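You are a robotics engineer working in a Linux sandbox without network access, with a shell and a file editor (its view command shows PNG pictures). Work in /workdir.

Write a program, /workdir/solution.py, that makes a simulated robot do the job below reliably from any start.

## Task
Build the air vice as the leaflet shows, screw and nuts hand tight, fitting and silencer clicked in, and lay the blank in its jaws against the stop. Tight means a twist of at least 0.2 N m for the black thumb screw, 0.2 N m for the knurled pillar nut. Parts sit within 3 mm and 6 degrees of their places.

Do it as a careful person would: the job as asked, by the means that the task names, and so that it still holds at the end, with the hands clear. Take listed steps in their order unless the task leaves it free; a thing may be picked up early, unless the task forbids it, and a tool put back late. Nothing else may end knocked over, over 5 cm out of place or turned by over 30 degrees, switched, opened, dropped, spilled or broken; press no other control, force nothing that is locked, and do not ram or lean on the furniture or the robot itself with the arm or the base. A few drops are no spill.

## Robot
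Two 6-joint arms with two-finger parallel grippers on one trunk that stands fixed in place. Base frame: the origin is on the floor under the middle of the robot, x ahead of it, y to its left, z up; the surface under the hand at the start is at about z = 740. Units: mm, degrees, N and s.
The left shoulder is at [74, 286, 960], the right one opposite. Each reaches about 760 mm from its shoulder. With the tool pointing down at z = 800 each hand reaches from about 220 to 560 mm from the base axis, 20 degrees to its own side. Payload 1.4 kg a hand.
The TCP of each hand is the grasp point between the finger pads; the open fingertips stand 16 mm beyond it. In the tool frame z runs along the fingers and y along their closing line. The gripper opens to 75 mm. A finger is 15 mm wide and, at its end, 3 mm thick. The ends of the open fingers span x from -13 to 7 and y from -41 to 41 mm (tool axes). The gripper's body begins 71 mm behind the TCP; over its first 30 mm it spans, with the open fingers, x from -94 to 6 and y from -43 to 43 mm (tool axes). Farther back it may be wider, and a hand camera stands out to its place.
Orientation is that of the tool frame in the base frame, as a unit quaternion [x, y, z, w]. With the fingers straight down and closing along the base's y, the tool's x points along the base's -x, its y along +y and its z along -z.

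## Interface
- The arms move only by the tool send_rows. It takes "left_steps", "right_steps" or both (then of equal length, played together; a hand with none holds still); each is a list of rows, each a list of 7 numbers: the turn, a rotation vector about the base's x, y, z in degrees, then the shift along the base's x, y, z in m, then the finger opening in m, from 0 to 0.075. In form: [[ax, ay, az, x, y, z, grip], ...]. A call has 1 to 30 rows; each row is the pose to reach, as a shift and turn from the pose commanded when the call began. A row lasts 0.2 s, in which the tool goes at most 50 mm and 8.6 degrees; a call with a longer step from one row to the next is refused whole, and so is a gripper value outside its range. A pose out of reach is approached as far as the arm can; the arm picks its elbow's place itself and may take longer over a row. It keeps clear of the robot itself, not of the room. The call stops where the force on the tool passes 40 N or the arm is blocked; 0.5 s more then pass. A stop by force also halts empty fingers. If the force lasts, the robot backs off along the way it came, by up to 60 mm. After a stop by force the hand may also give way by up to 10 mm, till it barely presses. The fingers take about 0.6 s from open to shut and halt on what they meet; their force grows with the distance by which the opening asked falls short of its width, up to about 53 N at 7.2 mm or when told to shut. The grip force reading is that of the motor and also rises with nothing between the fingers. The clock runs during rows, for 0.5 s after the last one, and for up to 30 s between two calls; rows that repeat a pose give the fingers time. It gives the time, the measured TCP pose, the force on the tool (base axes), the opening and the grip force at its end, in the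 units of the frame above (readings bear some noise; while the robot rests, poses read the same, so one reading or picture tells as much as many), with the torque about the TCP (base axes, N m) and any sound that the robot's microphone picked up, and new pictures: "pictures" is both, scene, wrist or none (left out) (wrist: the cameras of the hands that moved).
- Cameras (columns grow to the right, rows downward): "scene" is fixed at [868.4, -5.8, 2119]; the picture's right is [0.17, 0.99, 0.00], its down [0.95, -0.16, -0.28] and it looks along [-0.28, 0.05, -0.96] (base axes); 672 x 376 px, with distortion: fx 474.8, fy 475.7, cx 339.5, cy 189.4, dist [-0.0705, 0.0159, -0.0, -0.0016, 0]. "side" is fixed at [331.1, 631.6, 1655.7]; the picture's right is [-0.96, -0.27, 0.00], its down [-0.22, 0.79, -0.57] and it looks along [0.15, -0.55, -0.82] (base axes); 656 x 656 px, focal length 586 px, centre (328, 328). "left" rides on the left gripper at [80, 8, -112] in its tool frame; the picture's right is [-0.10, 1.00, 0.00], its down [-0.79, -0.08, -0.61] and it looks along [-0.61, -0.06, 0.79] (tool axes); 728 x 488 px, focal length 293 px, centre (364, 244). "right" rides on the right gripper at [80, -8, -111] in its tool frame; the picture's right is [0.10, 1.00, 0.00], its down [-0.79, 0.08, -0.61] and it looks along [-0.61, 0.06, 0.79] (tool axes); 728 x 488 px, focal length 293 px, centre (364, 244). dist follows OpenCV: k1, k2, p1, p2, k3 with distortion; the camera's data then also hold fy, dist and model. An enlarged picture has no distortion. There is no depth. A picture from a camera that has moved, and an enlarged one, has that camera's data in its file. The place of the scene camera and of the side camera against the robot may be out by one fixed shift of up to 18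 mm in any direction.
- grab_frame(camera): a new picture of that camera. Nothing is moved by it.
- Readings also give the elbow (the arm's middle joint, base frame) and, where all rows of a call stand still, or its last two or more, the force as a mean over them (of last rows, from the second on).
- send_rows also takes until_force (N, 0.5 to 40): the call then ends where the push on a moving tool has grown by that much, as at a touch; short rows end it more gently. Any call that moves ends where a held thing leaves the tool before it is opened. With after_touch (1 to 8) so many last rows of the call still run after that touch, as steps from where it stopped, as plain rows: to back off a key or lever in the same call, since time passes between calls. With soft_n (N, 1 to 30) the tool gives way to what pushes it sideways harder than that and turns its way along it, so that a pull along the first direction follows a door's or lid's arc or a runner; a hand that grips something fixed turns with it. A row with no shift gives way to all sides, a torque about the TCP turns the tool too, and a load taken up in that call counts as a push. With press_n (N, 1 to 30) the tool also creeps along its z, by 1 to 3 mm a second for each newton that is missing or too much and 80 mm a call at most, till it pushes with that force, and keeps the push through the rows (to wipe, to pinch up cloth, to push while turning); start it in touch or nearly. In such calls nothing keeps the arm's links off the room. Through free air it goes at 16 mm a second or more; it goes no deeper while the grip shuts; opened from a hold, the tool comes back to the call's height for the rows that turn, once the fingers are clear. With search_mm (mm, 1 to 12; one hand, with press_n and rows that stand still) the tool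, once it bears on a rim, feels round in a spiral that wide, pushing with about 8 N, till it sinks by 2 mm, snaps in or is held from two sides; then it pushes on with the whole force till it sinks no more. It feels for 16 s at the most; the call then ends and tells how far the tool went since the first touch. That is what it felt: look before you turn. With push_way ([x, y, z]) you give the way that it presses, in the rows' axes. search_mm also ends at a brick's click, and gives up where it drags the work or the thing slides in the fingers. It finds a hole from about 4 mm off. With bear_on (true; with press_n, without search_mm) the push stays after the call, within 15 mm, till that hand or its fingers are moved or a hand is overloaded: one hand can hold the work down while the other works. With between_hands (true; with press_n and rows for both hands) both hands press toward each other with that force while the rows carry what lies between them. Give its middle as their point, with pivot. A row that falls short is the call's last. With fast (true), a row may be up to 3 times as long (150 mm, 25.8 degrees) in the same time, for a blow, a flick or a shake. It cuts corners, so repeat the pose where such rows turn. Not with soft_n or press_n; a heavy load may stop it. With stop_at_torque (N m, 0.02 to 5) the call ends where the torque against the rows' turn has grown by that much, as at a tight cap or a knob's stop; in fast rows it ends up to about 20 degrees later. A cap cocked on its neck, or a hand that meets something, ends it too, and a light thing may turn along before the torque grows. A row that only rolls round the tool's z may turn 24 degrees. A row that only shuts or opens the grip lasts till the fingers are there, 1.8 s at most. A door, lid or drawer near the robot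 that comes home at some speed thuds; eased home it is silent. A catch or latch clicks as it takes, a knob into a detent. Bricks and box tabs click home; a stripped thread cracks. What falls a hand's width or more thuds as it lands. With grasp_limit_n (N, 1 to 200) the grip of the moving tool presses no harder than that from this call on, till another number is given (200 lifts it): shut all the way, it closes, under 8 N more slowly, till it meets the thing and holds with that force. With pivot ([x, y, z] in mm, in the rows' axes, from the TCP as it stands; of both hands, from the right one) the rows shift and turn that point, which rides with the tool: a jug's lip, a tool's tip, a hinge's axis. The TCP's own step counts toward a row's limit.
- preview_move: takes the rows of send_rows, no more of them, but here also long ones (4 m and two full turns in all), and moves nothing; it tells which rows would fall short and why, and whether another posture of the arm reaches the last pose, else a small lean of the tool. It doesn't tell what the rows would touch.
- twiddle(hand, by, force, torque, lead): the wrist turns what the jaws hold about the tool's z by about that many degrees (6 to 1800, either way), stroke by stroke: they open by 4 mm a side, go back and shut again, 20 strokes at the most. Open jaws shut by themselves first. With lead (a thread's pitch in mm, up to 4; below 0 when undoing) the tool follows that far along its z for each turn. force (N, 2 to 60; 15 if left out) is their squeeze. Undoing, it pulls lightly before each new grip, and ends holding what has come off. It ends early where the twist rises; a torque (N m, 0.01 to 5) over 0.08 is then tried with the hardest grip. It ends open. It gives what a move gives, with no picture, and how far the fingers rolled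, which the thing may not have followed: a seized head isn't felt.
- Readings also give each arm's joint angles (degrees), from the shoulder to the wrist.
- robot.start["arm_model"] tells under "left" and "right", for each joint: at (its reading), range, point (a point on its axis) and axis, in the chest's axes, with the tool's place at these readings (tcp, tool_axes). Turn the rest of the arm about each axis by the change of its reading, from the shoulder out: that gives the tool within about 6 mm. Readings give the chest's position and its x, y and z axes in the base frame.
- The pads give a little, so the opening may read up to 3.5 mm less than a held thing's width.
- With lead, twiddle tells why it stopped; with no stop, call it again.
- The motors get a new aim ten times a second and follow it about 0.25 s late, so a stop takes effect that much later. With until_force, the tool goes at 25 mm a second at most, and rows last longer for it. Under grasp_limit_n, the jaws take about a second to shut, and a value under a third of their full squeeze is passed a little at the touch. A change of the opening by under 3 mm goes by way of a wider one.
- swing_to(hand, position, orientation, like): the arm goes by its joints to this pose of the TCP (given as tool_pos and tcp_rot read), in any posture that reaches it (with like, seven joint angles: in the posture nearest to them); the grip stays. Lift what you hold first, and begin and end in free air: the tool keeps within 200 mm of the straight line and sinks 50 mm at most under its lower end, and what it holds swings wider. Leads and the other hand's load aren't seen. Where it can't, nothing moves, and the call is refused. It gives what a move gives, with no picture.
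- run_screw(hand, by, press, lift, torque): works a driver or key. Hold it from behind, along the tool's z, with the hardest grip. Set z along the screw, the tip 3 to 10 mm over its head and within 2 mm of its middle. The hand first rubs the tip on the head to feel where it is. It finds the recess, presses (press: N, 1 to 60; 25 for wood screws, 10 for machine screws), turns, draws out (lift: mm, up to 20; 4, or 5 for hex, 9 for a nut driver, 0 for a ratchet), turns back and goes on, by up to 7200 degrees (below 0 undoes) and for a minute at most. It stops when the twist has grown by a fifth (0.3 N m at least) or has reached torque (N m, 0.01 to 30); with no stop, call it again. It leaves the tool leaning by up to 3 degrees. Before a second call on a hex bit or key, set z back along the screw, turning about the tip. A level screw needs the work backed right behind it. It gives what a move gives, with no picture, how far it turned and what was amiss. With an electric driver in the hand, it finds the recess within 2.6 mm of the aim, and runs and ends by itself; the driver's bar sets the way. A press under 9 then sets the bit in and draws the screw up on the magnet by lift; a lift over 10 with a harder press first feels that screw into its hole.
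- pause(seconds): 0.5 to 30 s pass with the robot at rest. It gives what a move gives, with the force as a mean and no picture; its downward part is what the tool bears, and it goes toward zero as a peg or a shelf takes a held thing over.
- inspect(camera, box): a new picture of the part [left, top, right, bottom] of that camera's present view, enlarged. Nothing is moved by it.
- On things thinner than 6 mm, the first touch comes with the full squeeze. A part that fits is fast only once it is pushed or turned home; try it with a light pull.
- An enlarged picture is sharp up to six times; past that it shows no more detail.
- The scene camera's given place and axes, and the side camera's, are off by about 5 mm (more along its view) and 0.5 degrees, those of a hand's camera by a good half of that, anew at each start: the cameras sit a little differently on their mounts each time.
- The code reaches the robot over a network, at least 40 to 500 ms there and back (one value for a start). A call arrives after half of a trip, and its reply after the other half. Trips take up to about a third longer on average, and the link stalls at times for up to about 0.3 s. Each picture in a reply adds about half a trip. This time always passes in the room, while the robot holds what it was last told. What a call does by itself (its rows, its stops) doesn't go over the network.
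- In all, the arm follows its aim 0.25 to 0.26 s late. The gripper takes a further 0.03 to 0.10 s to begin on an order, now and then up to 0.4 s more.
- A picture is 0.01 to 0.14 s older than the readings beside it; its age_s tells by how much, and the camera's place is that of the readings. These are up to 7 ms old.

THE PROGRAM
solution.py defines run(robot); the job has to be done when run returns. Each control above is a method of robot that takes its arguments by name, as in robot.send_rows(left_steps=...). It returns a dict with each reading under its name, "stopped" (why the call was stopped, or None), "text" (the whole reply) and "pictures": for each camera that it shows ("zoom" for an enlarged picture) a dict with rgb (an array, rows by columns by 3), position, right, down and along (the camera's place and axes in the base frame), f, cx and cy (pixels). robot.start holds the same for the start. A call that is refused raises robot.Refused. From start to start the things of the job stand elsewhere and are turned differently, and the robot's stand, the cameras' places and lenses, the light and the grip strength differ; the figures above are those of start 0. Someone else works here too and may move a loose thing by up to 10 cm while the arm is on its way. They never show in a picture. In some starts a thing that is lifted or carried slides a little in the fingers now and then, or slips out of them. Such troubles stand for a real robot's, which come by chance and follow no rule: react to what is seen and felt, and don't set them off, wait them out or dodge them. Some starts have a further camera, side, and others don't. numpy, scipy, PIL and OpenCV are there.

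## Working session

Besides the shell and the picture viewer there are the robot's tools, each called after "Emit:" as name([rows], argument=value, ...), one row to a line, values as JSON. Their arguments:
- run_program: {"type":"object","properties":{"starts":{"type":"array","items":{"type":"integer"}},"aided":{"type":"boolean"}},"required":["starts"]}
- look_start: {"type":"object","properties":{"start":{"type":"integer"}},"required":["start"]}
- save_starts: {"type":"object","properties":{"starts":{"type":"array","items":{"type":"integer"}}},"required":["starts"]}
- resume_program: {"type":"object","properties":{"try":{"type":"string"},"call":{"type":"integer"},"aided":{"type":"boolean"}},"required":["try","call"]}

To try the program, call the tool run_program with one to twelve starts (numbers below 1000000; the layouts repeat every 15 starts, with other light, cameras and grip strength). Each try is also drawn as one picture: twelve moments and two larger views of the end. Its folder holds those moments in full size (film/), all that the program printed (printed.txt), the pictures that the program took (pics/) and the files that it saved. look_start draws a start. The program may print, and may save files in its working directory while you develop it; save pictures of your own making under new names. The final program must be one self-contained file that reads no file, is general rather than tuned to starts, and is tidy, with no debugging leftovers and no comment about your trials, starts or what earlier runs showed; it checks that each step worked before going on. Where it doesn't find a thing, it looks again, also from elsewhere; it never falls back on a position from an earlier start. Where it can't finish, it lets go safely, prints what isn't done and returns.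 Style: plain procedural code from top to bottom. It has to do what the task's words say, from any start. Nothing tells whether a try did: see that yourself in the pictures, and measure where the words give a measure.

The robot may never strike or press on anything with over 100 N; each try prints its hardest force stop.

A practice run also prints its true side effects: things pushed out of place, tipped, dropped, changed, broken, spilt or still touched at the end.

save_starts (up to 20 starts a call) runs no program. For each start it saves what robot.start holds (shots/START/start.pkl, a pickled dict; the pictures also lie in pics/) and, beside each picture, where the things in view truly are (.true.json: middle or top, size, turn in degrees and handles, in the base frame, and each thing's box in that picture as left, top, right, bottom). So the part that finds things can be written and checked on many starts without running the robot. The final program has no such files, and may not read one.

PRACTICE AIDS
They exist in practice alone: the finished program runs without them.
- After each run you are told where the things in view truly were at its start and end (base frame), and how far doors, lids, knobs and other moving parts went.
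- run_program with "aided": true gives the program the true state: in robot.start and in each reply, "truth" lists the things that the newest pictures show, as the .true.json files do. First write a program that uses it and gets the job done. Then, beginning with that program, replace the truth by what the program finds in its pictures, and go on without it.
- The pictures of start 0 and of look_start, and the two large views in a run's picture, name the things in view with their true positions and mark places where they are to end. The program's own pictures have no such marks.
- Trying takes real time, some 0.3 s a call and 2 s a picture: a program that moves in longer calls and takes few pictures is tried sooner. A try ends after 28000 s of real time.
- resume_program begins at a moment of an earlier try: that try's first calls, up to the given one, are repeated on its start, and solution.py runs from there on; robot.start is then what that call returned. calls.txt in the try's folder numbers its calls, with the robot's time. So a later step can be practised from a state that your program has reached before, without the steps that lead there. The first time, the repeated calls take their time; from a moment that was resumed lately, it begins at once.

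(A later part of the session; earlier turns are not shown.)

```bash
cd /workdir; ls; ls dev
```

```text
__pycache__
bak
dev
devsol.py
fallback.py
mont.py
pics
runs
shots
solution.py
start0
v
B.pkl
B2.pkl
G
J.pkl
L
N.pkl
O.pkl
O2.pkl
R
S
TOPS.pkl
V.pkl
W0.pkl
W1.pkl
W10.pkl
W11.pkl
W2.pkl
W3.pkl
W4.pkl
W5.pkl
W6.pkl
W7.pkl
W8.pkl
W9.pkl
__pycache__
a.txt
b.txt
b1.py
b2.py
b3.py
b4.py
build.py
c1.py
c2.py
d1.py
d2.py
d3.py
d4.py
dims.json
ed.py
exp.py
f1.py
f2.py
f3.py
g1.py
g2.py
g3.py
i0.py
i1.py
i2.py
kin.py
lib.py
lint.py
m1.py
m2.py
m3.py
m4.py
o1.py
ortho.py
p1.py
plib.py
plot.py
pmodels.py
q1.py
q2.py
q3.py
q4.py
reach.py
s1_geom.py
s2_shapes.py
s3_vision.py
s4_arm.py
s5_find.py
s6_move.py
s7_look.py
s8_plan.py
s9_work.py
t.py
tl.py
tools.py
y1.py
y2.py
y3.py
z1.py
z2.py
z3.py
```

```bash
cd /workdir; dev/S 046_start19; wc -l dev/s*_*.py
```

```text
== 046_start19
72 dowel;91 dowel;108 fixed;228 screw;234 T l held thing left tool; comm;263 slider;297 keeper;335 keeper;356 cylinder;496 nut;620 nut;724 nut;842 nut;859 soft;883 soft;892 T l force on tool passed its limit;980 T no way is found to take guard to;1009 guard;1077 T silencer does not go into its p;1140 silencer;1159 fitting;1195 pin;1204 T r held thing left tool; com;1295 T blank does not go into its plac;1378 T blank does not go into its plac;1461 T blank does not go into its plac;1544 T blank does not go into its plac;1627 T blank does not go into its plac;1710 T blank does not go into its plac;
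   191 dev/s1_geom.py
    58 dev/s2_shapes.py
   259 dev/s3_vision.py
    84 dev/s4_arm.py
   228 dev/s5_find.py
   250 dev/s6_move.py
   308 dev/s7_look.py
   203 dev/s8_plan.py
   566 dev/s9_work.py
  2147 total
```

```bash
cd /workdir; cat dev/s9_work.py | sed -n 1,290p
```

```text
# ---------------------------------------------------------------- taking and putting

WEIGHTS = dict(fixed=2.0, slider=1.5, cylinder=3.0, blank=2.0, keeper=1.0, soft=0.6, screw=0.4, nut=0.4)  # N
SWAYS = dict(screw=11, pin=3, dowel=3)  # degrees by which they may lean in the rack's holes
CLICKING, THREADED = ("silencer", "fitting"), ("screw", "nut")


def forget(world, thing):
    world.things[:] = [other for other in world.things if other is not thing]


def loose_parts(world):
    return [thing for thing in world.things if thing["kind"] in PINCHES and not thing.get("home")]


def set_grip(world, arm, *openings):
    drive(world, arm, [joint_angles(arm, arm.sent)[0]] * len(openings), np.array(openings, float))


def look_closely(world, arm, thing, stray=10, skew=12):
    """Corrects the hand's height and the place of a resting thing, which may be some mm and degrees off. Gives its motion."""
    kind, thing["suspect"] = thing["kind"], True
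    height = (0.7 if kind in ROUND else 2) + 2 * stretch(arm.angles)
    tip, sway = (0.4, SWAYS.get(kind, 0.4)) if abs(thing["T"][2, 2]) > 0.9998 else (4, 9)
    view = hand_view(world, arm, around(thing, 2.5 * stray))
    result = locate(thing, [view], solids(world, thing), spread((3.5, 3.5, height), (tip, tip, 2)),
                    spread((stray, stray, height + 4), (sway, sway, skew)), middle(thing))
    trace("closely", kind, result["support"], result["count"], pose_twist(result["X"], middle(thing)) * DEG)
    trace_view("closely", view, moved([thing], result["X"]), solids(world, thing))
    if result["support"] < 0.56:
        raise Trouble("the %s is not where it was" % kind)
    level, before = pose(p=-UP * pose_twist(result["X"], middle(thing))[2]), thing["T"]
    arm.local, thing["T"] = level @ arm.local, nearest_alike(kind, level @ result["X"] @ before, before)
    return thing["T"] @ inv(before)


def pick_up(world, pick):
    """Takes a thing up. Tells whether it has, or has found it so far off that the grasp must be chosen anew."""
    arm, thing, points = pick.arm, pick.thing, hand_points(pick.width, pick.opening)
    use(world, arm)
    arm.failures.append(pick.T)
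    heights = widened(height_map(world), 12)
    height = np.clip(lift_needed(heights, pick.T, points[points[:, 2] > 10]), 5, 35) + 12
    hover = shifted(pick.T, (height + 20) * UP)
    travel(world, arm, hover, OPEN if lift_needed(heights, hover, hand_points(OPEN, OPEN)) < -5 else pick.opening)
    goal = look_closely(world, arm, thing) @ pick.T
    if np.linalg.norm((goal - pick.T) * (60, 60, 60, 1)) > 16:
        arm.failures.pop()
        return False
    rolls = thing["kind"] in ROUND and abs(thing["T"][2, 2]) < 0.5
    goal = shifted(goal, UP * (np.clip(lift_needed(height_map(world, thing) + 1.5, goal, points), 0, 4) - 2 * rolls))
    down = reaching(arm, [shifted(goal, UP * z) for z in np.arange(height, 12, -7)])
    alight(world, arm, goal, [*straight(arm, shifted(goal, UP * height), 20), *down], pick.opening, free=False)
    if (hand(arm) - goal)[2, 3] > 5:
        raise Trouble("the fingers have landed on something beside the %s" % thing["kind"])
    set_grip(world, arm, pick.width + 1, 0, 0)
    trace("gripped", arm.opening, pose_twist(inv(goal) @ hand(arm), PAD) * DEG)
    if arm.opening < pick.width - 4:
        set_grip(world, arm, pick.opening)
        raise Trouble("the fingers missed the %s" % thing["kind"])
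    forget(world, thing)
    arm.held, thing["in_hand"] = thing, inv(hand(arm)) @ thing["T"]
    thing["in_hand"][1, 3] = (inv(goal) @ thing["T"])[1, 3]
    if pick.rough and arm.opening < pick.width + 3:
        square = nearest_alike(thing["kind"], inv(pick.G), thing["in_hand"]) @ inv(thing["in_hand"])
        thing["in_hand"] = about(square[:3, :3], PAD) @ thing["in_hand"]
    arm.load = np.r_[UP * WEIGHTS.get(thing["kind"], 0.2), 0, 0, 0]
    glide(world, arm, shifted(hand(arm), 20 * UP), 7)
    arm.failures.pop()
    return True


def sight_held(world, arm, target):
    """Measures how the held thing sits in the hand, and both against the vice if it is to go there."""
    thing, others = arm.held, solids(world, arm.held)
    views = [hand_view(world, arm, np.vstack([around(thing, 8), apply(target.T, UP * target.entry)]))]
    if target.final:
        before = world.base["T"]
        views.append(find_vice(world, arm, views[0]))
        target.T = world.base["T"] @ inv(before) @ target.T
        others = solids(world, thing)
    elif target.entry:
        rack = of_kind(world.things, "rack")
        result = search(rack, [hand_view(world, arm), views[0]], solids(world, *rack), spread((3, 3, 1), (0.3, 0.3, 0.7)), target.T[:3, 3], 6)
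        trace("rack", result["support"], result["count"], pose_twist(result["X"], target.T[:3, 3]) * DEG)
        if result["support"] > 0.5:
            arm.local = inv(result["X"]) @ arm.local
            views[0]["T"], others = hand(arm) @ arm.camera, solids(world, thing)
    T = hand(arm)
    result = locate(thing, views, others, spread((2.5, 0.8, 2.5), (1.5, 4, 1.5), T[:3, :3]),
                    spread((6, 2, 6), (6, 15, 15), T[:3, :3]), apply(T, PAD))
    trace("held", thing["kind"], result["support"], result["count"], pose_twist(inv(T) @ result["X"] @ T, PAD) * DEG)
    for view in views:
        trace_view("held", view, moved([thing], result["X"]) + vice(world), hand_shapes(arm))
    if result["support"] < 0.52:
        raise Trouble("the %s is not to be seen in the hand" % thing["kind"])
    thing["T"] = result["X"] @ thing["T"]
    thing.update(in_hand=inv(T) @ thing["T"], suspect=False)


def hand_for(arm, T):
    """The tool pose that puts the held thing at T."""
    return T @ inv(arm.held["in_hand"])


def nearest_alike(kind, T, near):
    """Of the poses that look like T, the one nearest to another."""
    if kind in ROUND:
        T = min((T @ S for S in symmetries(kind)[::36]), key=lambda A: -A[:3, 2] @ near[:3, 2])
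        return pose(turn_onto(near[:3, 2], T[:3, 2]) @ near[:3, :3], T[:3, 3])
    return max(T @ symmetries(kind), key=lambda A: np.trace(A[:3, :3].T @ near[:3, :3]))


def choose_site(world, arm, sites, width):
    """The best site for the held thing, turned to the best of its symmetries."""
    kind, maps, best = arm.held["kind"], clearance_maps(world, None), None
    for final in (True, False):
        some = [s for s in sites if s.final == final]
        if some:
            alike = np.array([s.T for s in some])[:, None] @ symmetries(kind)
            costs, levels = pose_costs(arm, maps, hand_for(arm, alike), width, some[0].give + 2)
            costs = costs * (1 + final) + [[s.cost] for s in some]
            i = np.unravel_index(costs.argmin(), costs.shape)
            if best is None or costs[i] < best.cost:
                best = SimpleNamespace(**dict(vars(some[i[0]]), T=alike[i], cost=costs[i], gap=CLEARANCES[levels[i]][0]))
    trace("site", best.final, best.cost, best.T[:3, 3].round(), "gap", best.gap)
    return best


def height_over(arm, goal):
    """How far the tool truly is above goal."""
    return (hand(arm) - goal)[2, 3] + FLEX * max(arm.force[2] + arm.load[2], 0)


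def bear_down(world, arm, goal, push, rock=0.0):
    """Goes down toward goal with a push (N), rocking the held thing by some degrees."""
    drop, foot = (hand(arm) - goal)[2, 3], apply(goal, arm.held["in_hand"][:3, 3] if arm.held else PAD)
    shares = np.linspace(0, 1, 13 if rock else int(abs(drop) / 4) + 3)[1:]
    swings = np.radians(rock) * np.sin(np.pi * shares) * np.array([np.cos(12 * shares), np.sin(12 * shares), 0 * shares])
    poses = [shifted(about(rot(swing), foot) @ goal, UP * drop * (1 - share) ** 2) for share, swing in zip(shares, swings.T)]
    path = reaching(arm, poses)
    end = at_rest(arm, path[-1]) + strain(arm, path[-1], np.r_[-push * UP, 0, 0, 0])
    with contextlib.suppress(Blocked):
        drive(world, arm, along(arm, path, push) + [end])
    trace("  bear", push, rock, (hand(arm) - goal)[:3, 3].round(1), arm.force)


def lower(world, arm, goal, entry):
    """Lowers the held thing from the mouth of its seat, `entry` above goal. Gives how far above goal it ends."""
    height, stalls = height_over(arm, goal), 0
    while height > 1 and not world.clicked and stalls < (1 if height > entry - 1 else 3):
        stride = 5 if height > entry - 3 or stalls else 14
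        bear_down(world, arm, shifted(goal, UP * max(height - stride, -1)), 1 + 2 * stalls, 1.5 * stalls)
        before, height = height, height_over(arm, goal)
        stalls = 0 if height < before - 2 else stalls + 1
        trace("  height", height, "of", entry)
    return height


def let_go(world, arm, opening):
    """Takes the strain off the held thing, unless that might unclip it, opens the fingers and draws the hand up."""
    thing, T = arm.held, hand(arm)
    T = shifted(T, UP * height_over(arm, T))
    angles = readings_for(arm, T)[0]
    laden = at_rest(arm, angles)
    arm.held, arm.load, thing["T"] = None, np.zeros(6), T @ thing["in_hand"]
    world.things.append(thing)
    if world.clicked:
        set_grip(world, arm, opening, opening)
    else:
        drive(world, arm, [laden] + [at_rest(arm, angles)] * 3, np.array([0, 0, opening, opening]))
    glide(world, arm, shifted(T, UP * 40), 9)


def in_plain_view(world, arm, T):
    """The tool pose T, raised until nothing hides the held thing from the hand's camera."""
    for raised in (shifted(T, UP * rise) for rise in range(0, 33, 8)):
        corners = apply(raised @ arm.held["in_hand"], SHAPES[arm.held["kind"]]["corners"])
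        if hidden(corners - 2 * UP, (raised @ arm.camera)[:3, 3], world.things).mean() < 0.15:
            break
    return raised


def put_down(world, arm, target, width):
    """Sets the held thing in its site, feeling for it in a widening spiral, and lets go."""
    thing, opening = arm.held, min(width + 2 * target.gap, OPEN)
    against, clicks = world.base["T"][:3, :3] @ target.against, target.final and thing["kind"] in CLICKING
    drift, world.clicked = np.zeros(3), False
    for attempt in range(20):
        hover = in_plain_view(world, arm, shifted(hand_for(arm, target.T), UP * (target.entry + 10) - against * 6))
        if attempt == 0:
            travel(world, arm, hover)
        elif attempt % 4 == 0:
            alight(world, arm, hover, straight(arm, shifted(hover, against * 6), 8))
        if attempt % 4 == 0:
            sight_held(world, arm, target)
            target.T = nearest_alike(thing["kind"], target.T, thing["T"])
        goal = hand_for(arm, target.T)
        early = 0 if clicks else max(lift_needed(widened(height_map(world), 2) + 1.5, goal, hand_points(width, opening)), 0)
        goal = shifted(goal, rz(137.5 * attempt)[:, 0] * 0.45 * np.sqrt(attempt) + UP * early + against * target.press)
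        entry = max(target.entry - early, 0)
        out = straight(arm, shifted(goal, UP * entry), 8) if height_over(arm, goal) < entry - 4 else ()
        alight(world, arm, shifted(goal, UP * (entry - 2) - drift), out, free=False, start=UP * 10 - against * 4)
        drift += 0.4 * ((np.diag([1, 1, 0]) - np.outer(against, against)) @ (hand(arm) - goal)[:3, 3]).clip(-2, 2)
        trace("peck", attempt, (inv(world.base["T"]) @ (hand(arm) @ thing["in_hand"] - target.T))[:3, 3].round(1), "early", early)
        if entry < 3 or lower(world, arm, goal, entry) < min(3.5, entry - 2.5) or world.clicked:
            break
    else:
        raise Trouble("the %s does not go into its place" % thing["kind"])
    if not target.entry and height_over(arm, goal) < -1:
        bear_down(world, arm, shifted(goal, -5 * UP), 0)
    for push in (4, 8, 12) if clicks else ():
        if not world.clicked:
            bear_down(world, arm, goal, push, 1)
    let_go(world, arm, opening)
    thing["T"] = settled(thing["kind"], target.T) if thing["kind"] in ROUND and not target.entry else target.T


def clear_way(world, thing):
    """Puts aside the loose parts that stand between a far thing and the nearer shoulder."""
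    shoulder = min((arm.shoulder for arm in world.arms), key=lambda shoulder: np.linalg.norm(shoulder - middle(thing)))
    way = unit((shoulder - middle(thing)) * (1, 1, 0))

    def in_way(point, margin):
        return 0 < (point - middle(thing)) @ way < 200 + margin and abs(np.cross(point - middle(thing), way)[2]) < 60 + margin

    for other in sorted(loose_parts(world), key=lambda other: np.linalg.norm(shoulder - middle(other))):
        if other is not thing and in_way(middle(other), SHAPES[other["kind"]]["radius"]):
            sites = [s for s in stopovers(world, other, False) if not in_way(s.T[:3, 3], SHAPES[other["kind"]]["radius"] + 30)]
            if sites:
                pick = plan(world, other, min(sites, key=lambda s: abs(np.linalg.norm(shoulder - s.T[:3, 3]) - 450)))
                if pick.total < NEVER and pick_up(world, pick):
                    put_down(world, pick.arm, choose_site(world, pick.arm, sites, pick.width), pick.width)


def nudges(world, thing, maps):
    """The free shifts of a thing square to its sides, each with how hard the thing is to pinch afterwards."""
    corners, centre = apply(thing["T"], SHAPES[thing["kind"]]["corners"]), middle(thing)
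    blocked = (maps[3] > corners[:, 2].min() + 4) | (footprint(world.table) == 0)
    turn = cv2.minAreaRect(np.float32(corners[:, :2]))[2]
    moves = [rz(turn + way)[:, 0] * length for way in range(0, 360, 90) for length in (12, 25, 45)]
    moves = [move for move in moves if not (blocked & footprint(np.vstack([corners + unit(move) * 8, corners + move]))).any()]
    if not moves:
        return []
    ends = [shifted(about(rz(skew), centre) @ thing["T"], move) for move in moves for skew in (0, -20, 20, 40)]
    later = grasp_costs(world, maps, thing["kind"], ends, grasps(thing["kind"]), 4.0).min((0, 2)).reshape(-1, 4) + (0, 4, 4, 8)
    return [(move, min(*costs, 15) + min(np.linalg.norm(centre + move - arm.shoulder) for arm in world.arms) / 2)
            for costs, move in zip(later, moves)]


def best_nudge(world, thing):
    """The cost, the arm, the tool pose beside a thing and the shift from there that push it to an easier place."""
    maps, beside = clearance_maps(world, thing), clearance_maps(world, None)
    corners, centre, choices = apply(thing["T"], SHAPES[thing["kind"]]["corners"]), middle(thing), []
    foot, top = corners[:, 2].min(), corners[:, 2].max()
    for (move, later), arm in itertools.product(nudges(world, thing, maps), world.arms):
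        turns = np.array([rz(bearing(arm, centre) + turn) @ ry(-tilt) @ DOWN @ rz(roll)
                          for turn in range(-30, 31, 15) for tilt in (20, 35, *range(45, 71, 5)) for roll in range(-90, 91, 15)])
        tips = np.array([pose(R, UP * (np.abs(R[2, :2]) @ (6, 2.7)) - R @ (0, 0, 16)) for R in turns])
        for z, gap in itertools.product({foot + 2, top - 8, top - 4}, (9, 15, 22)):
            start = centre - unit(move) * (gap + ((centre - corners) @ unit(move)).max())
            poses, shift = pose(p=(*start[:2], z)) @ tips, move + unit(move) * gap
            costs = np.max([pose_costs(arm, maps if share else beside, pose(p=shift * share) @ poses, 0, 2.0)[0]
                            for share in np.linspace(0, 1, 5)], axis=0)
            choices.append((costs.min() + later + (z - foot) / 8 + 10 / (top - z), arm, poses[costs.argmin()], shift))
    return min(choices, key=lambda choice: choice[0], default=(NEVER, None, None, None))


def nudge(world, thing):
    """Pushes a thing that can't be pinched where it lies to a better place, with shut fingers. Tells whether it can."""
    clear_way(world, thing)
    cost, arm, T, shift = best_nudge(world, thing)
    if cost >= NEVER:
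        return False
    trace("nudge", thing["kind"], arm.name, cost - np.linalg.norm(middle(thing) - arm.shoulder) / 2, shift.round(), readings_for(arm, T)[0].round(), 180 - lean(T), (apply(T, (0, 0, 16)) - middle(thing)).round())
    use(world, arm)
    travel(world, arm, shifted(T, UP * (np.ptp(around(thing, 0)[:, 2]) + 20)), 0)
    T = look_closely(world, arm, thing) @ T
    descend(world, arm, T)
    path = straight(arm, shifted(T, shift), 6)
    drive(world, arm, along(arm, [arm.angles, *path, path[-1]], 2.5))
    trace("nudged", (hand(arm) - T)[:3, 3], arm.force)
    thing["T"] = shifted(thing["T"], (hand(arm) - T)[:3, 3] * (0.7, 0.7, 0))
    drive(world, arm, [at_rest(arm, arm.angles)])
    glide(world, arm, shifted(hand(arm), UP * 50), 8)
    look_closely(world, arm, thing, 14, 25)
    return True
```

```bash
cd /workdir; cat dev/s9_work.py | sed -n 291,570p
```

```text
# ---------------------------------------------------------------- screwing

THREAD, PITCH = 7.5, 1.25
TIGHT = 0.4  # N m; it leaves room for the joints' friction in the reading


def best_stroke(world, thing):
    """The arm, the tool poses and the opening of the longest easy stroke about the thing's head, clockwise."""
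    point, _, width, _, _ = PINCHES[thing["kind"]][0]
    maps, head, best = clearance_maps(world, thing), apply(thing["T"], point), None
    body = np.array([point for point in hand_points(width, width + 18) if point[2] < -40])
    for arm, tilt in itertools.product(world.arms, range(0, 56, 5)):
        turns = [rz(bearing(arm, head) + turn) @ ry(-tilt) @ DOWN for turn in range(110, -111, -5)]
        poses = np.array([pose(R, head - R @ PAD * 0.6) for R in turns])
        costs, levels = pose_costs(arm, maps, poses, width, 2.0)
        costs += np.maximum(lift_needed(maps[-1], poses, body) + 25, 0) / 4
        for limit in np.geomspace(0.5, 20, 14):
            for first, last in np.flatnonzero(np.diff(np.r_[0, costs < limit, 0])).reshape(-1, 2):
                merit = (last - first - 1) / (limit + 4) / (1 + tilt / 60)
                if best is None or merit > best[0]:
                    best = merit, arm, poses[first:last], width + 2 * CLEARANCES[levels[first:last].min()][0]
    return best[1:]


def arc(arm, poses, first, last):
    """The readings on the way through the poses from one index to another, which need not be whole."""
    joints = reaching(arm, poses).T
    elbow = np.interp(np.linspace(first, last, 9), range(len(poses)), joints[2])
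    steps = first + eased(max(abs(last - first) / 3.2, np.abs(np.diff(elbow)).sum() / 3))[1:] * (last - first)
    return np.transpose([np.interp(steps, range(len(poses)), joint) for joint in joints])


def stroke(world, arm, poses, first, last, grip, push=0.0):
    """Grips a head and turns it from one index of the poses to another. Tells whether the hand has kept to its way."""
    path = arc(arm, poses, first, last)
    try:
        drive(world, arm, [joint_angles(arm, arm.sent)[0]] * (grip != arm.grip) + along(arm, [*path, path[-1]], push), grip)
    except Trouble:
        return False
    trace("  turned" if grip else "    twist", (last - first) * 5, arm.moment[2], (hand(arm) - hand(arm, path[-1]))[:3, 3].round(1), arm.opening, arm.force)
    return np.linalg.norm((hand(arm) - hand(arm, path[-1]))[:3, 3]) < 8


def swing_back(world, arm, poses, first, last):
    """Takes the open hand over a head from one index of the poses to another. Tells whether it has come down freely there."""
    rise = reaching(arm, [shifted(hand(arm), UP * z) for z in (4, 10)]) if (hand(arm) - poses[first])[2, 3] < 10 else []
    alight(world, arm, poses[last], [*rise, *arc(arm, pose(p=UP * 14) @ poses, first, last)], free=False)
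    landed = np.linalg.norm((hand(arm) - poses[last])[:3, 3]) < 6
    if landed:
        note_miss(arm, reaching(arm, [poses[last]])[0])
    return landed


def twist_tight(world, arm, poses, at):
    """Turns a head on with a firm grip, in steps that shorten as the torque grows. Tells whether it is tight."""
    torques, steady, last = [0, 0], True, min(at + 24, len(poses) - 1)
    while at < last and steady and np.mean(torques[-2:]) < TIGHT:
        step = min(np.clip((TIGHT + 0.05 - torques[-1]) / 0.14, 0.5, 3), last - at)
        steady, at = stroke(world, arm, poses, at, at + step, 0), at + step
        torques.append(min(arm.moment[2], TIGHT + 0.1))
    return steady and np.mean(torques[-2:]) >= TIGHT


def tighten(world, thing, seated):
    """Runs a screw or nut down its thread to the height `seated` with a light grip, and twists it tight with a firm one."""
    width, left = PINCHES[thing["kind"]][0][2], max(thing.setdefault("left", THREAD), 0)
    thing["T"] = pose(p=(*thing["T"][:2, 3], seated))
    arm, poses, opening = best_stroke(world, thing)
    trace("stroke", arm.name, len(poses) * 5 - 5, "tilt", 180 - lean(poses[0]), opening, left)
    poses, thing["T"] = inv(thing["T"]) @ poses, shifted(thing["T"], UP * left)
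    use(world, arm)
    last, advance = len(poses) - 1, PITCH * 5 / 360
    steady, free, tight, hitches = False, True, False, 0
    while not tight and left > -THREAD and hitches < 8:
        if not steady:
            at = last // 2
            travel(world, arm, shifted(thing["T"] @ poses[at], UP * 30), opening)
            find_vice(world, arm)
        light = free and left > 0.3
        first = 0 if light else max(last // 2 - 12, 0)
        steady = swing_back(world, arm, thing["T"] @ poses, at, first)
        if steady:
            if light:
                end = min(last, round((left - 0.15) / advance))
                steady = stroke(world, arm, thing["T"] @ poses, 0, end, width - 2.5, 1.5 * (left > THREAD - PITCH))
            else:
                tight = twist_tight(world, arm, thing["T"] @ poses, first)
            free = arm.moment[2] < 0.17
            at = np.linalg.norm((thing["T"] @ poses - hand(arm))[:, :3, :3], axis=(1, 2)).argmin()
            thing["left"] = left = left - (at - first) * advance
            thing["T"][2, 3] = seated + max(left, 0)
            set_grip(world, arm, opening)
        hitches += not (steady and free and at > first + 3)
        trace("  left", left, steady and free)
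    glide(world, arm, shifted(hand(arm), UP * 40), 9)
    if not tight:
        raise Trouble("the %s does not come tight" % thing["kind"])
    return arm


# ---------------------------------------------------------------- the job

NAMES = dict(dowel="dowel", fixed="fixed jaw", screw="thumb screw", slider="sliding jaw", keeper="keeper strip",
             cylinder="air cylinder", nut="pillar nut", soft="soft jaw", guard="rod guard", silencer="silencer",
             fitting="fitting", pin="stop pin", blank="blank")
# How far the parts that nothing centres may be from their places, along the base's axes.
PLAY = dict(slider=(1.0, 1.6), guard=(2.0, 1.8), blank=(2.0, 1.5))


def find_group(world, group):
    """Finds the vice or the rack anew in the view from above. Tells whether it is found."""
    for mm, turn in [(4, 0)] + [(45, turn) for turn in sorted(range(-60, 61, 2), key=abs)]:
        centre, prior = middle(group[0]), spread((mm, mm, 0.01), (0.01, 0.01, 1))
        result = search(moved(group, about(rz(turn), centre)), [world.top], solids(world, *group), prior, centre, 4)
        if result["support"] > 0.55:
            trace("group", group[0]["kind"], result["support"], turn, pose_twist(result["X"], centre) * DEG)
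            for thing in group:
                thing["T"] = result["X"] @ about(rz(turn), centre) @ thing["T"]
            return True
    return False


def look_again(world):
    """Clears the arms away and finds the vice, the rack and the loose things anew."""
    for arm in world.arms:
        park(world, arm)
    world.top = overview(world, "scene", world.area, 4)
    if not find_group(world, vice(world)):
        raise Trouble("the vice is not to be found")
    for rack in of_kind(world.things, "rack"):
        find_group(world, [rack] + [thing for thing in world.things if thing["kind"] in KINDS and 0 not in levels([rack], thing["kind"], thing["T"])])
    for thing in [thing for thing in world.things if thing["kind"] in KINDS and not thing.get("home")]:
        result = fit([thing], [world.top], solids(world, thing), spread((2, 2, 0.3), (0.3, 0.3, 2)), middle(thing), 4)
        if result["support"] > 0.65:
            thing["T"] = result["X"] @ thing["T"]
        else:
            trace("gone", thing["kind"], result["support"], middle(thing).round())
            forget(world, thing)
    find_parts(world)
    trace_view("again", world.top, world.things)
    for thing in [thing for thing in world.things if thing.get("suspect")]:
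        forget(world, thing)
        if not examine(world, middle(thing), missing(world)):
            world.ghosts.append(thing)
            find_parts(world)
    seek(world)


def sits_home(world, arms, thing, place):
    """Looks whether the thing sits at that place of the base, and notes where it is.

    It looks from where the given arms are, and from two other sides before it says no.
    """
    kind, seen = thing["kind"], False
    allowed, thing["home"] = np.array(PLAY.get(kind, (1.6, 1.6))), "left" in thing
    for arm in itertools.chain(arms, viewpoints(world, middle(thing))):
        views = [hand_view(world, arm, around(thing, 15))]
        views.append(find_vice(world, arm, views[0]))
        base = world.base["T"]
        due = dict(thing, T=nearest_alike(kind, base @ place, thing["T"]))
        depths = np.outer(np.linspace(-0.015, 0.015, 7) * (kind in ROUND), middle(due) - views[0]["T"][:3, 3]) @ base[:3, :3]
        for mm, degrees, tries in ((np.r_[allowed * 0.6, 3], 1.5, 6), ((4, 4, 12), 8, 80)):
            result = search([due], views, solids(world, thing), spread(mm, degrees, base[:3, :3]), middle(due), tries)
            off = pose_twist(inv(base) @ result["X"] @ base, apply(inv(base), middle(due)))
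            turned = np.degrees(np.linalg.norm(off[3:5] if kind in ROUND else off[3:]))
            trace("HOME?", kind, result["support"], result["count"], off * DEG)
            trace_view("home", views[0], moved([due], result["X"]), solids(world, thing))
            if result["support"] > 0.58:
                thing["T"], seen = result["X"] @ due["T"], True
                if turned < 4.5 and any((np.abs(miss[:2]) < allowed).all() and miss[2] < 1.5 for miss in off[:3] + depths):
                    thing.update(T=due["T"] if kind in ROUND else thing["T"], home=True, doubt=0.4, suspect=False)
                    return True
                break
    if not seen:
        forget(world, thing)
        raise Trouble("the %s is not to be seen at its place" % kind)
    return False


def free_hands(world):
    """Puts what the hands still hold on the table, in any pose if need be."""
    for arm in world.arms:
        if arm.held and arm.opening < 3:
            arm.held, arm.load = None, np.zeros(6)
        if arm.held:
            target = choose_site(world, arm, stopovers(world, arm.held, True), arm.opening)
            with contextlib.suppress(Trouble):
                if target.cost < NEVER:
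                    put_down(world, arm, target, arm.opening)
        if arm.held:
            spot = min(free_spots(world, None, 45), key=lambda spot: abs(np.linalg.norm(spot - arm.shoulder) - 470))
            T = pose(rz(bearing(arm, spot)) @ ry(-10) @ DOWN, spot)
            lowest = min(apply(T @ arm.held["in_hand"], SHAPES[arm.held["kind"]]["corners"])[:, 2].min() - TABLE, -17)
            travel(world, arm, shifted(T, UP * (10 - lowest)))
            bear_down(world, arm, shifted(T, -UP * lowest), 0)
            let_go(world, arm, OPEN)
        if arm.grip < arm.opening - 1:
            set_grip(world, arm, arm.opening + 8)


def bring(world, kind, place, things):
    """Takes one of these parts to its place, by way of others where need be. Gives the arm and the part."""
    for hop in range(10):
        goal = SimpleNamespace(**dict(vars(place), T=world.base["T"] @ place.T))
        pick = min((plan(world, thing, goal) for thing in things), key=lambda pick: pick.total)
        things = [pick.thing]
        far = kind not in ROUND and all(np.linalg.norm(middle(pick.thing) - arm.shoulder) > 670 for arm in world.arms)
        if (pick.total >= NEVER or far and pick.cost > 6 + hop) and nudge(world, pick.thing):
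            continue
        if pick.total >= NEVER:
            raise Trouble("the %s is out of reach" % kind)
        if pick_up(world, pick):
            target = choose_site(world, pick.arm, pick.sites, pick.width)
            put_down(world, pick.arm, target, pick.width)
            if target.final:
                return pick.arm, pick.thing
    raise Trouble("no way is found to take the %s to its place" % kind)


def set_part(world, kind, place):
    """Gets a part of that kind to sit at its place, unless one already does, and gives it."""
    due = dict(kind=kind, T=world.base["T"] @ place.T)
    there = [thing for thing in of_kind(world.things, kind) if np.linalg.norm((middle(thing) - middle(due))[:2]) < 20]
    arms, loose = [], of_kind(loose_parts(world), kind)
    if not there and not loose:
        there = [due]
        world.things.append(due)
    for _ in range(4):
        for thing in there:
            if thing.get("home") or sits_home(world, arms, thing, place.T) and (thing.get("clicked") or kind not in CLICKING):
                return thing
            thing["home"] = False
        arm, thing = bring(world, kind, place, there or loose)
        arms, there, thing["clicked"] = [arm], [thing], world.clicked
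    raise Trouble("the %s does not sit right" % kind)


def fit_part(world, kind, place):
    """Does one step of the leaflet, going on from a new look where something goes wrong. Tells whether it is done."""
    seated = shifted(place.T, -UP * THREAD)
    for attempt in range(9):
        try:
            if attempt:
                free_hands(world)
                look_again(world)
            thing = set_part(world, kind, place)
            if kind in THREADED:
                arm = tighten(world, thing, TABLE + seated[2, 3])
                if thing["left"] > 0.8 and not sits_home(world, [arm], thing, seated):
                    raise Trouble("the %s has come tight before it is down on its seat" % kind)
            trace("DONE", kind)
            return True
        except Trouble as trouble:
            trace("TROUBLE", trouble)
            print("While fitting the %s: %s." % (NAMES[kind], trouble))
    return False


def run(robot):
    world = SimpleNamespace(robot=robot, arms=[make_arm("left", 1), make_arm("right", -1)], things=[], ghosts=[],
                            barren=[], cameras={}, grasps={}, clicked=False)
    steps = list(STEPS)
    try:
        wake(world)
        while steps and fit_part(world, *steps[0]):
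            del steps[0]
    except (Trouble, robot.Refused) as trouble:
        print("Stopped: %s." % trouble)
    try:
        free_hands(world)
        for arm in world.arms:
            park(world, arm)
    except (Trouble, robot.Refused) as trouble:
        print("The hands are not clear: %s." % trouble)
    print("Not done: " + ", ".join(NAMES[kind] for kind, _ in steps) if steps else "The vice is built and the blank is in its jaws.")
```

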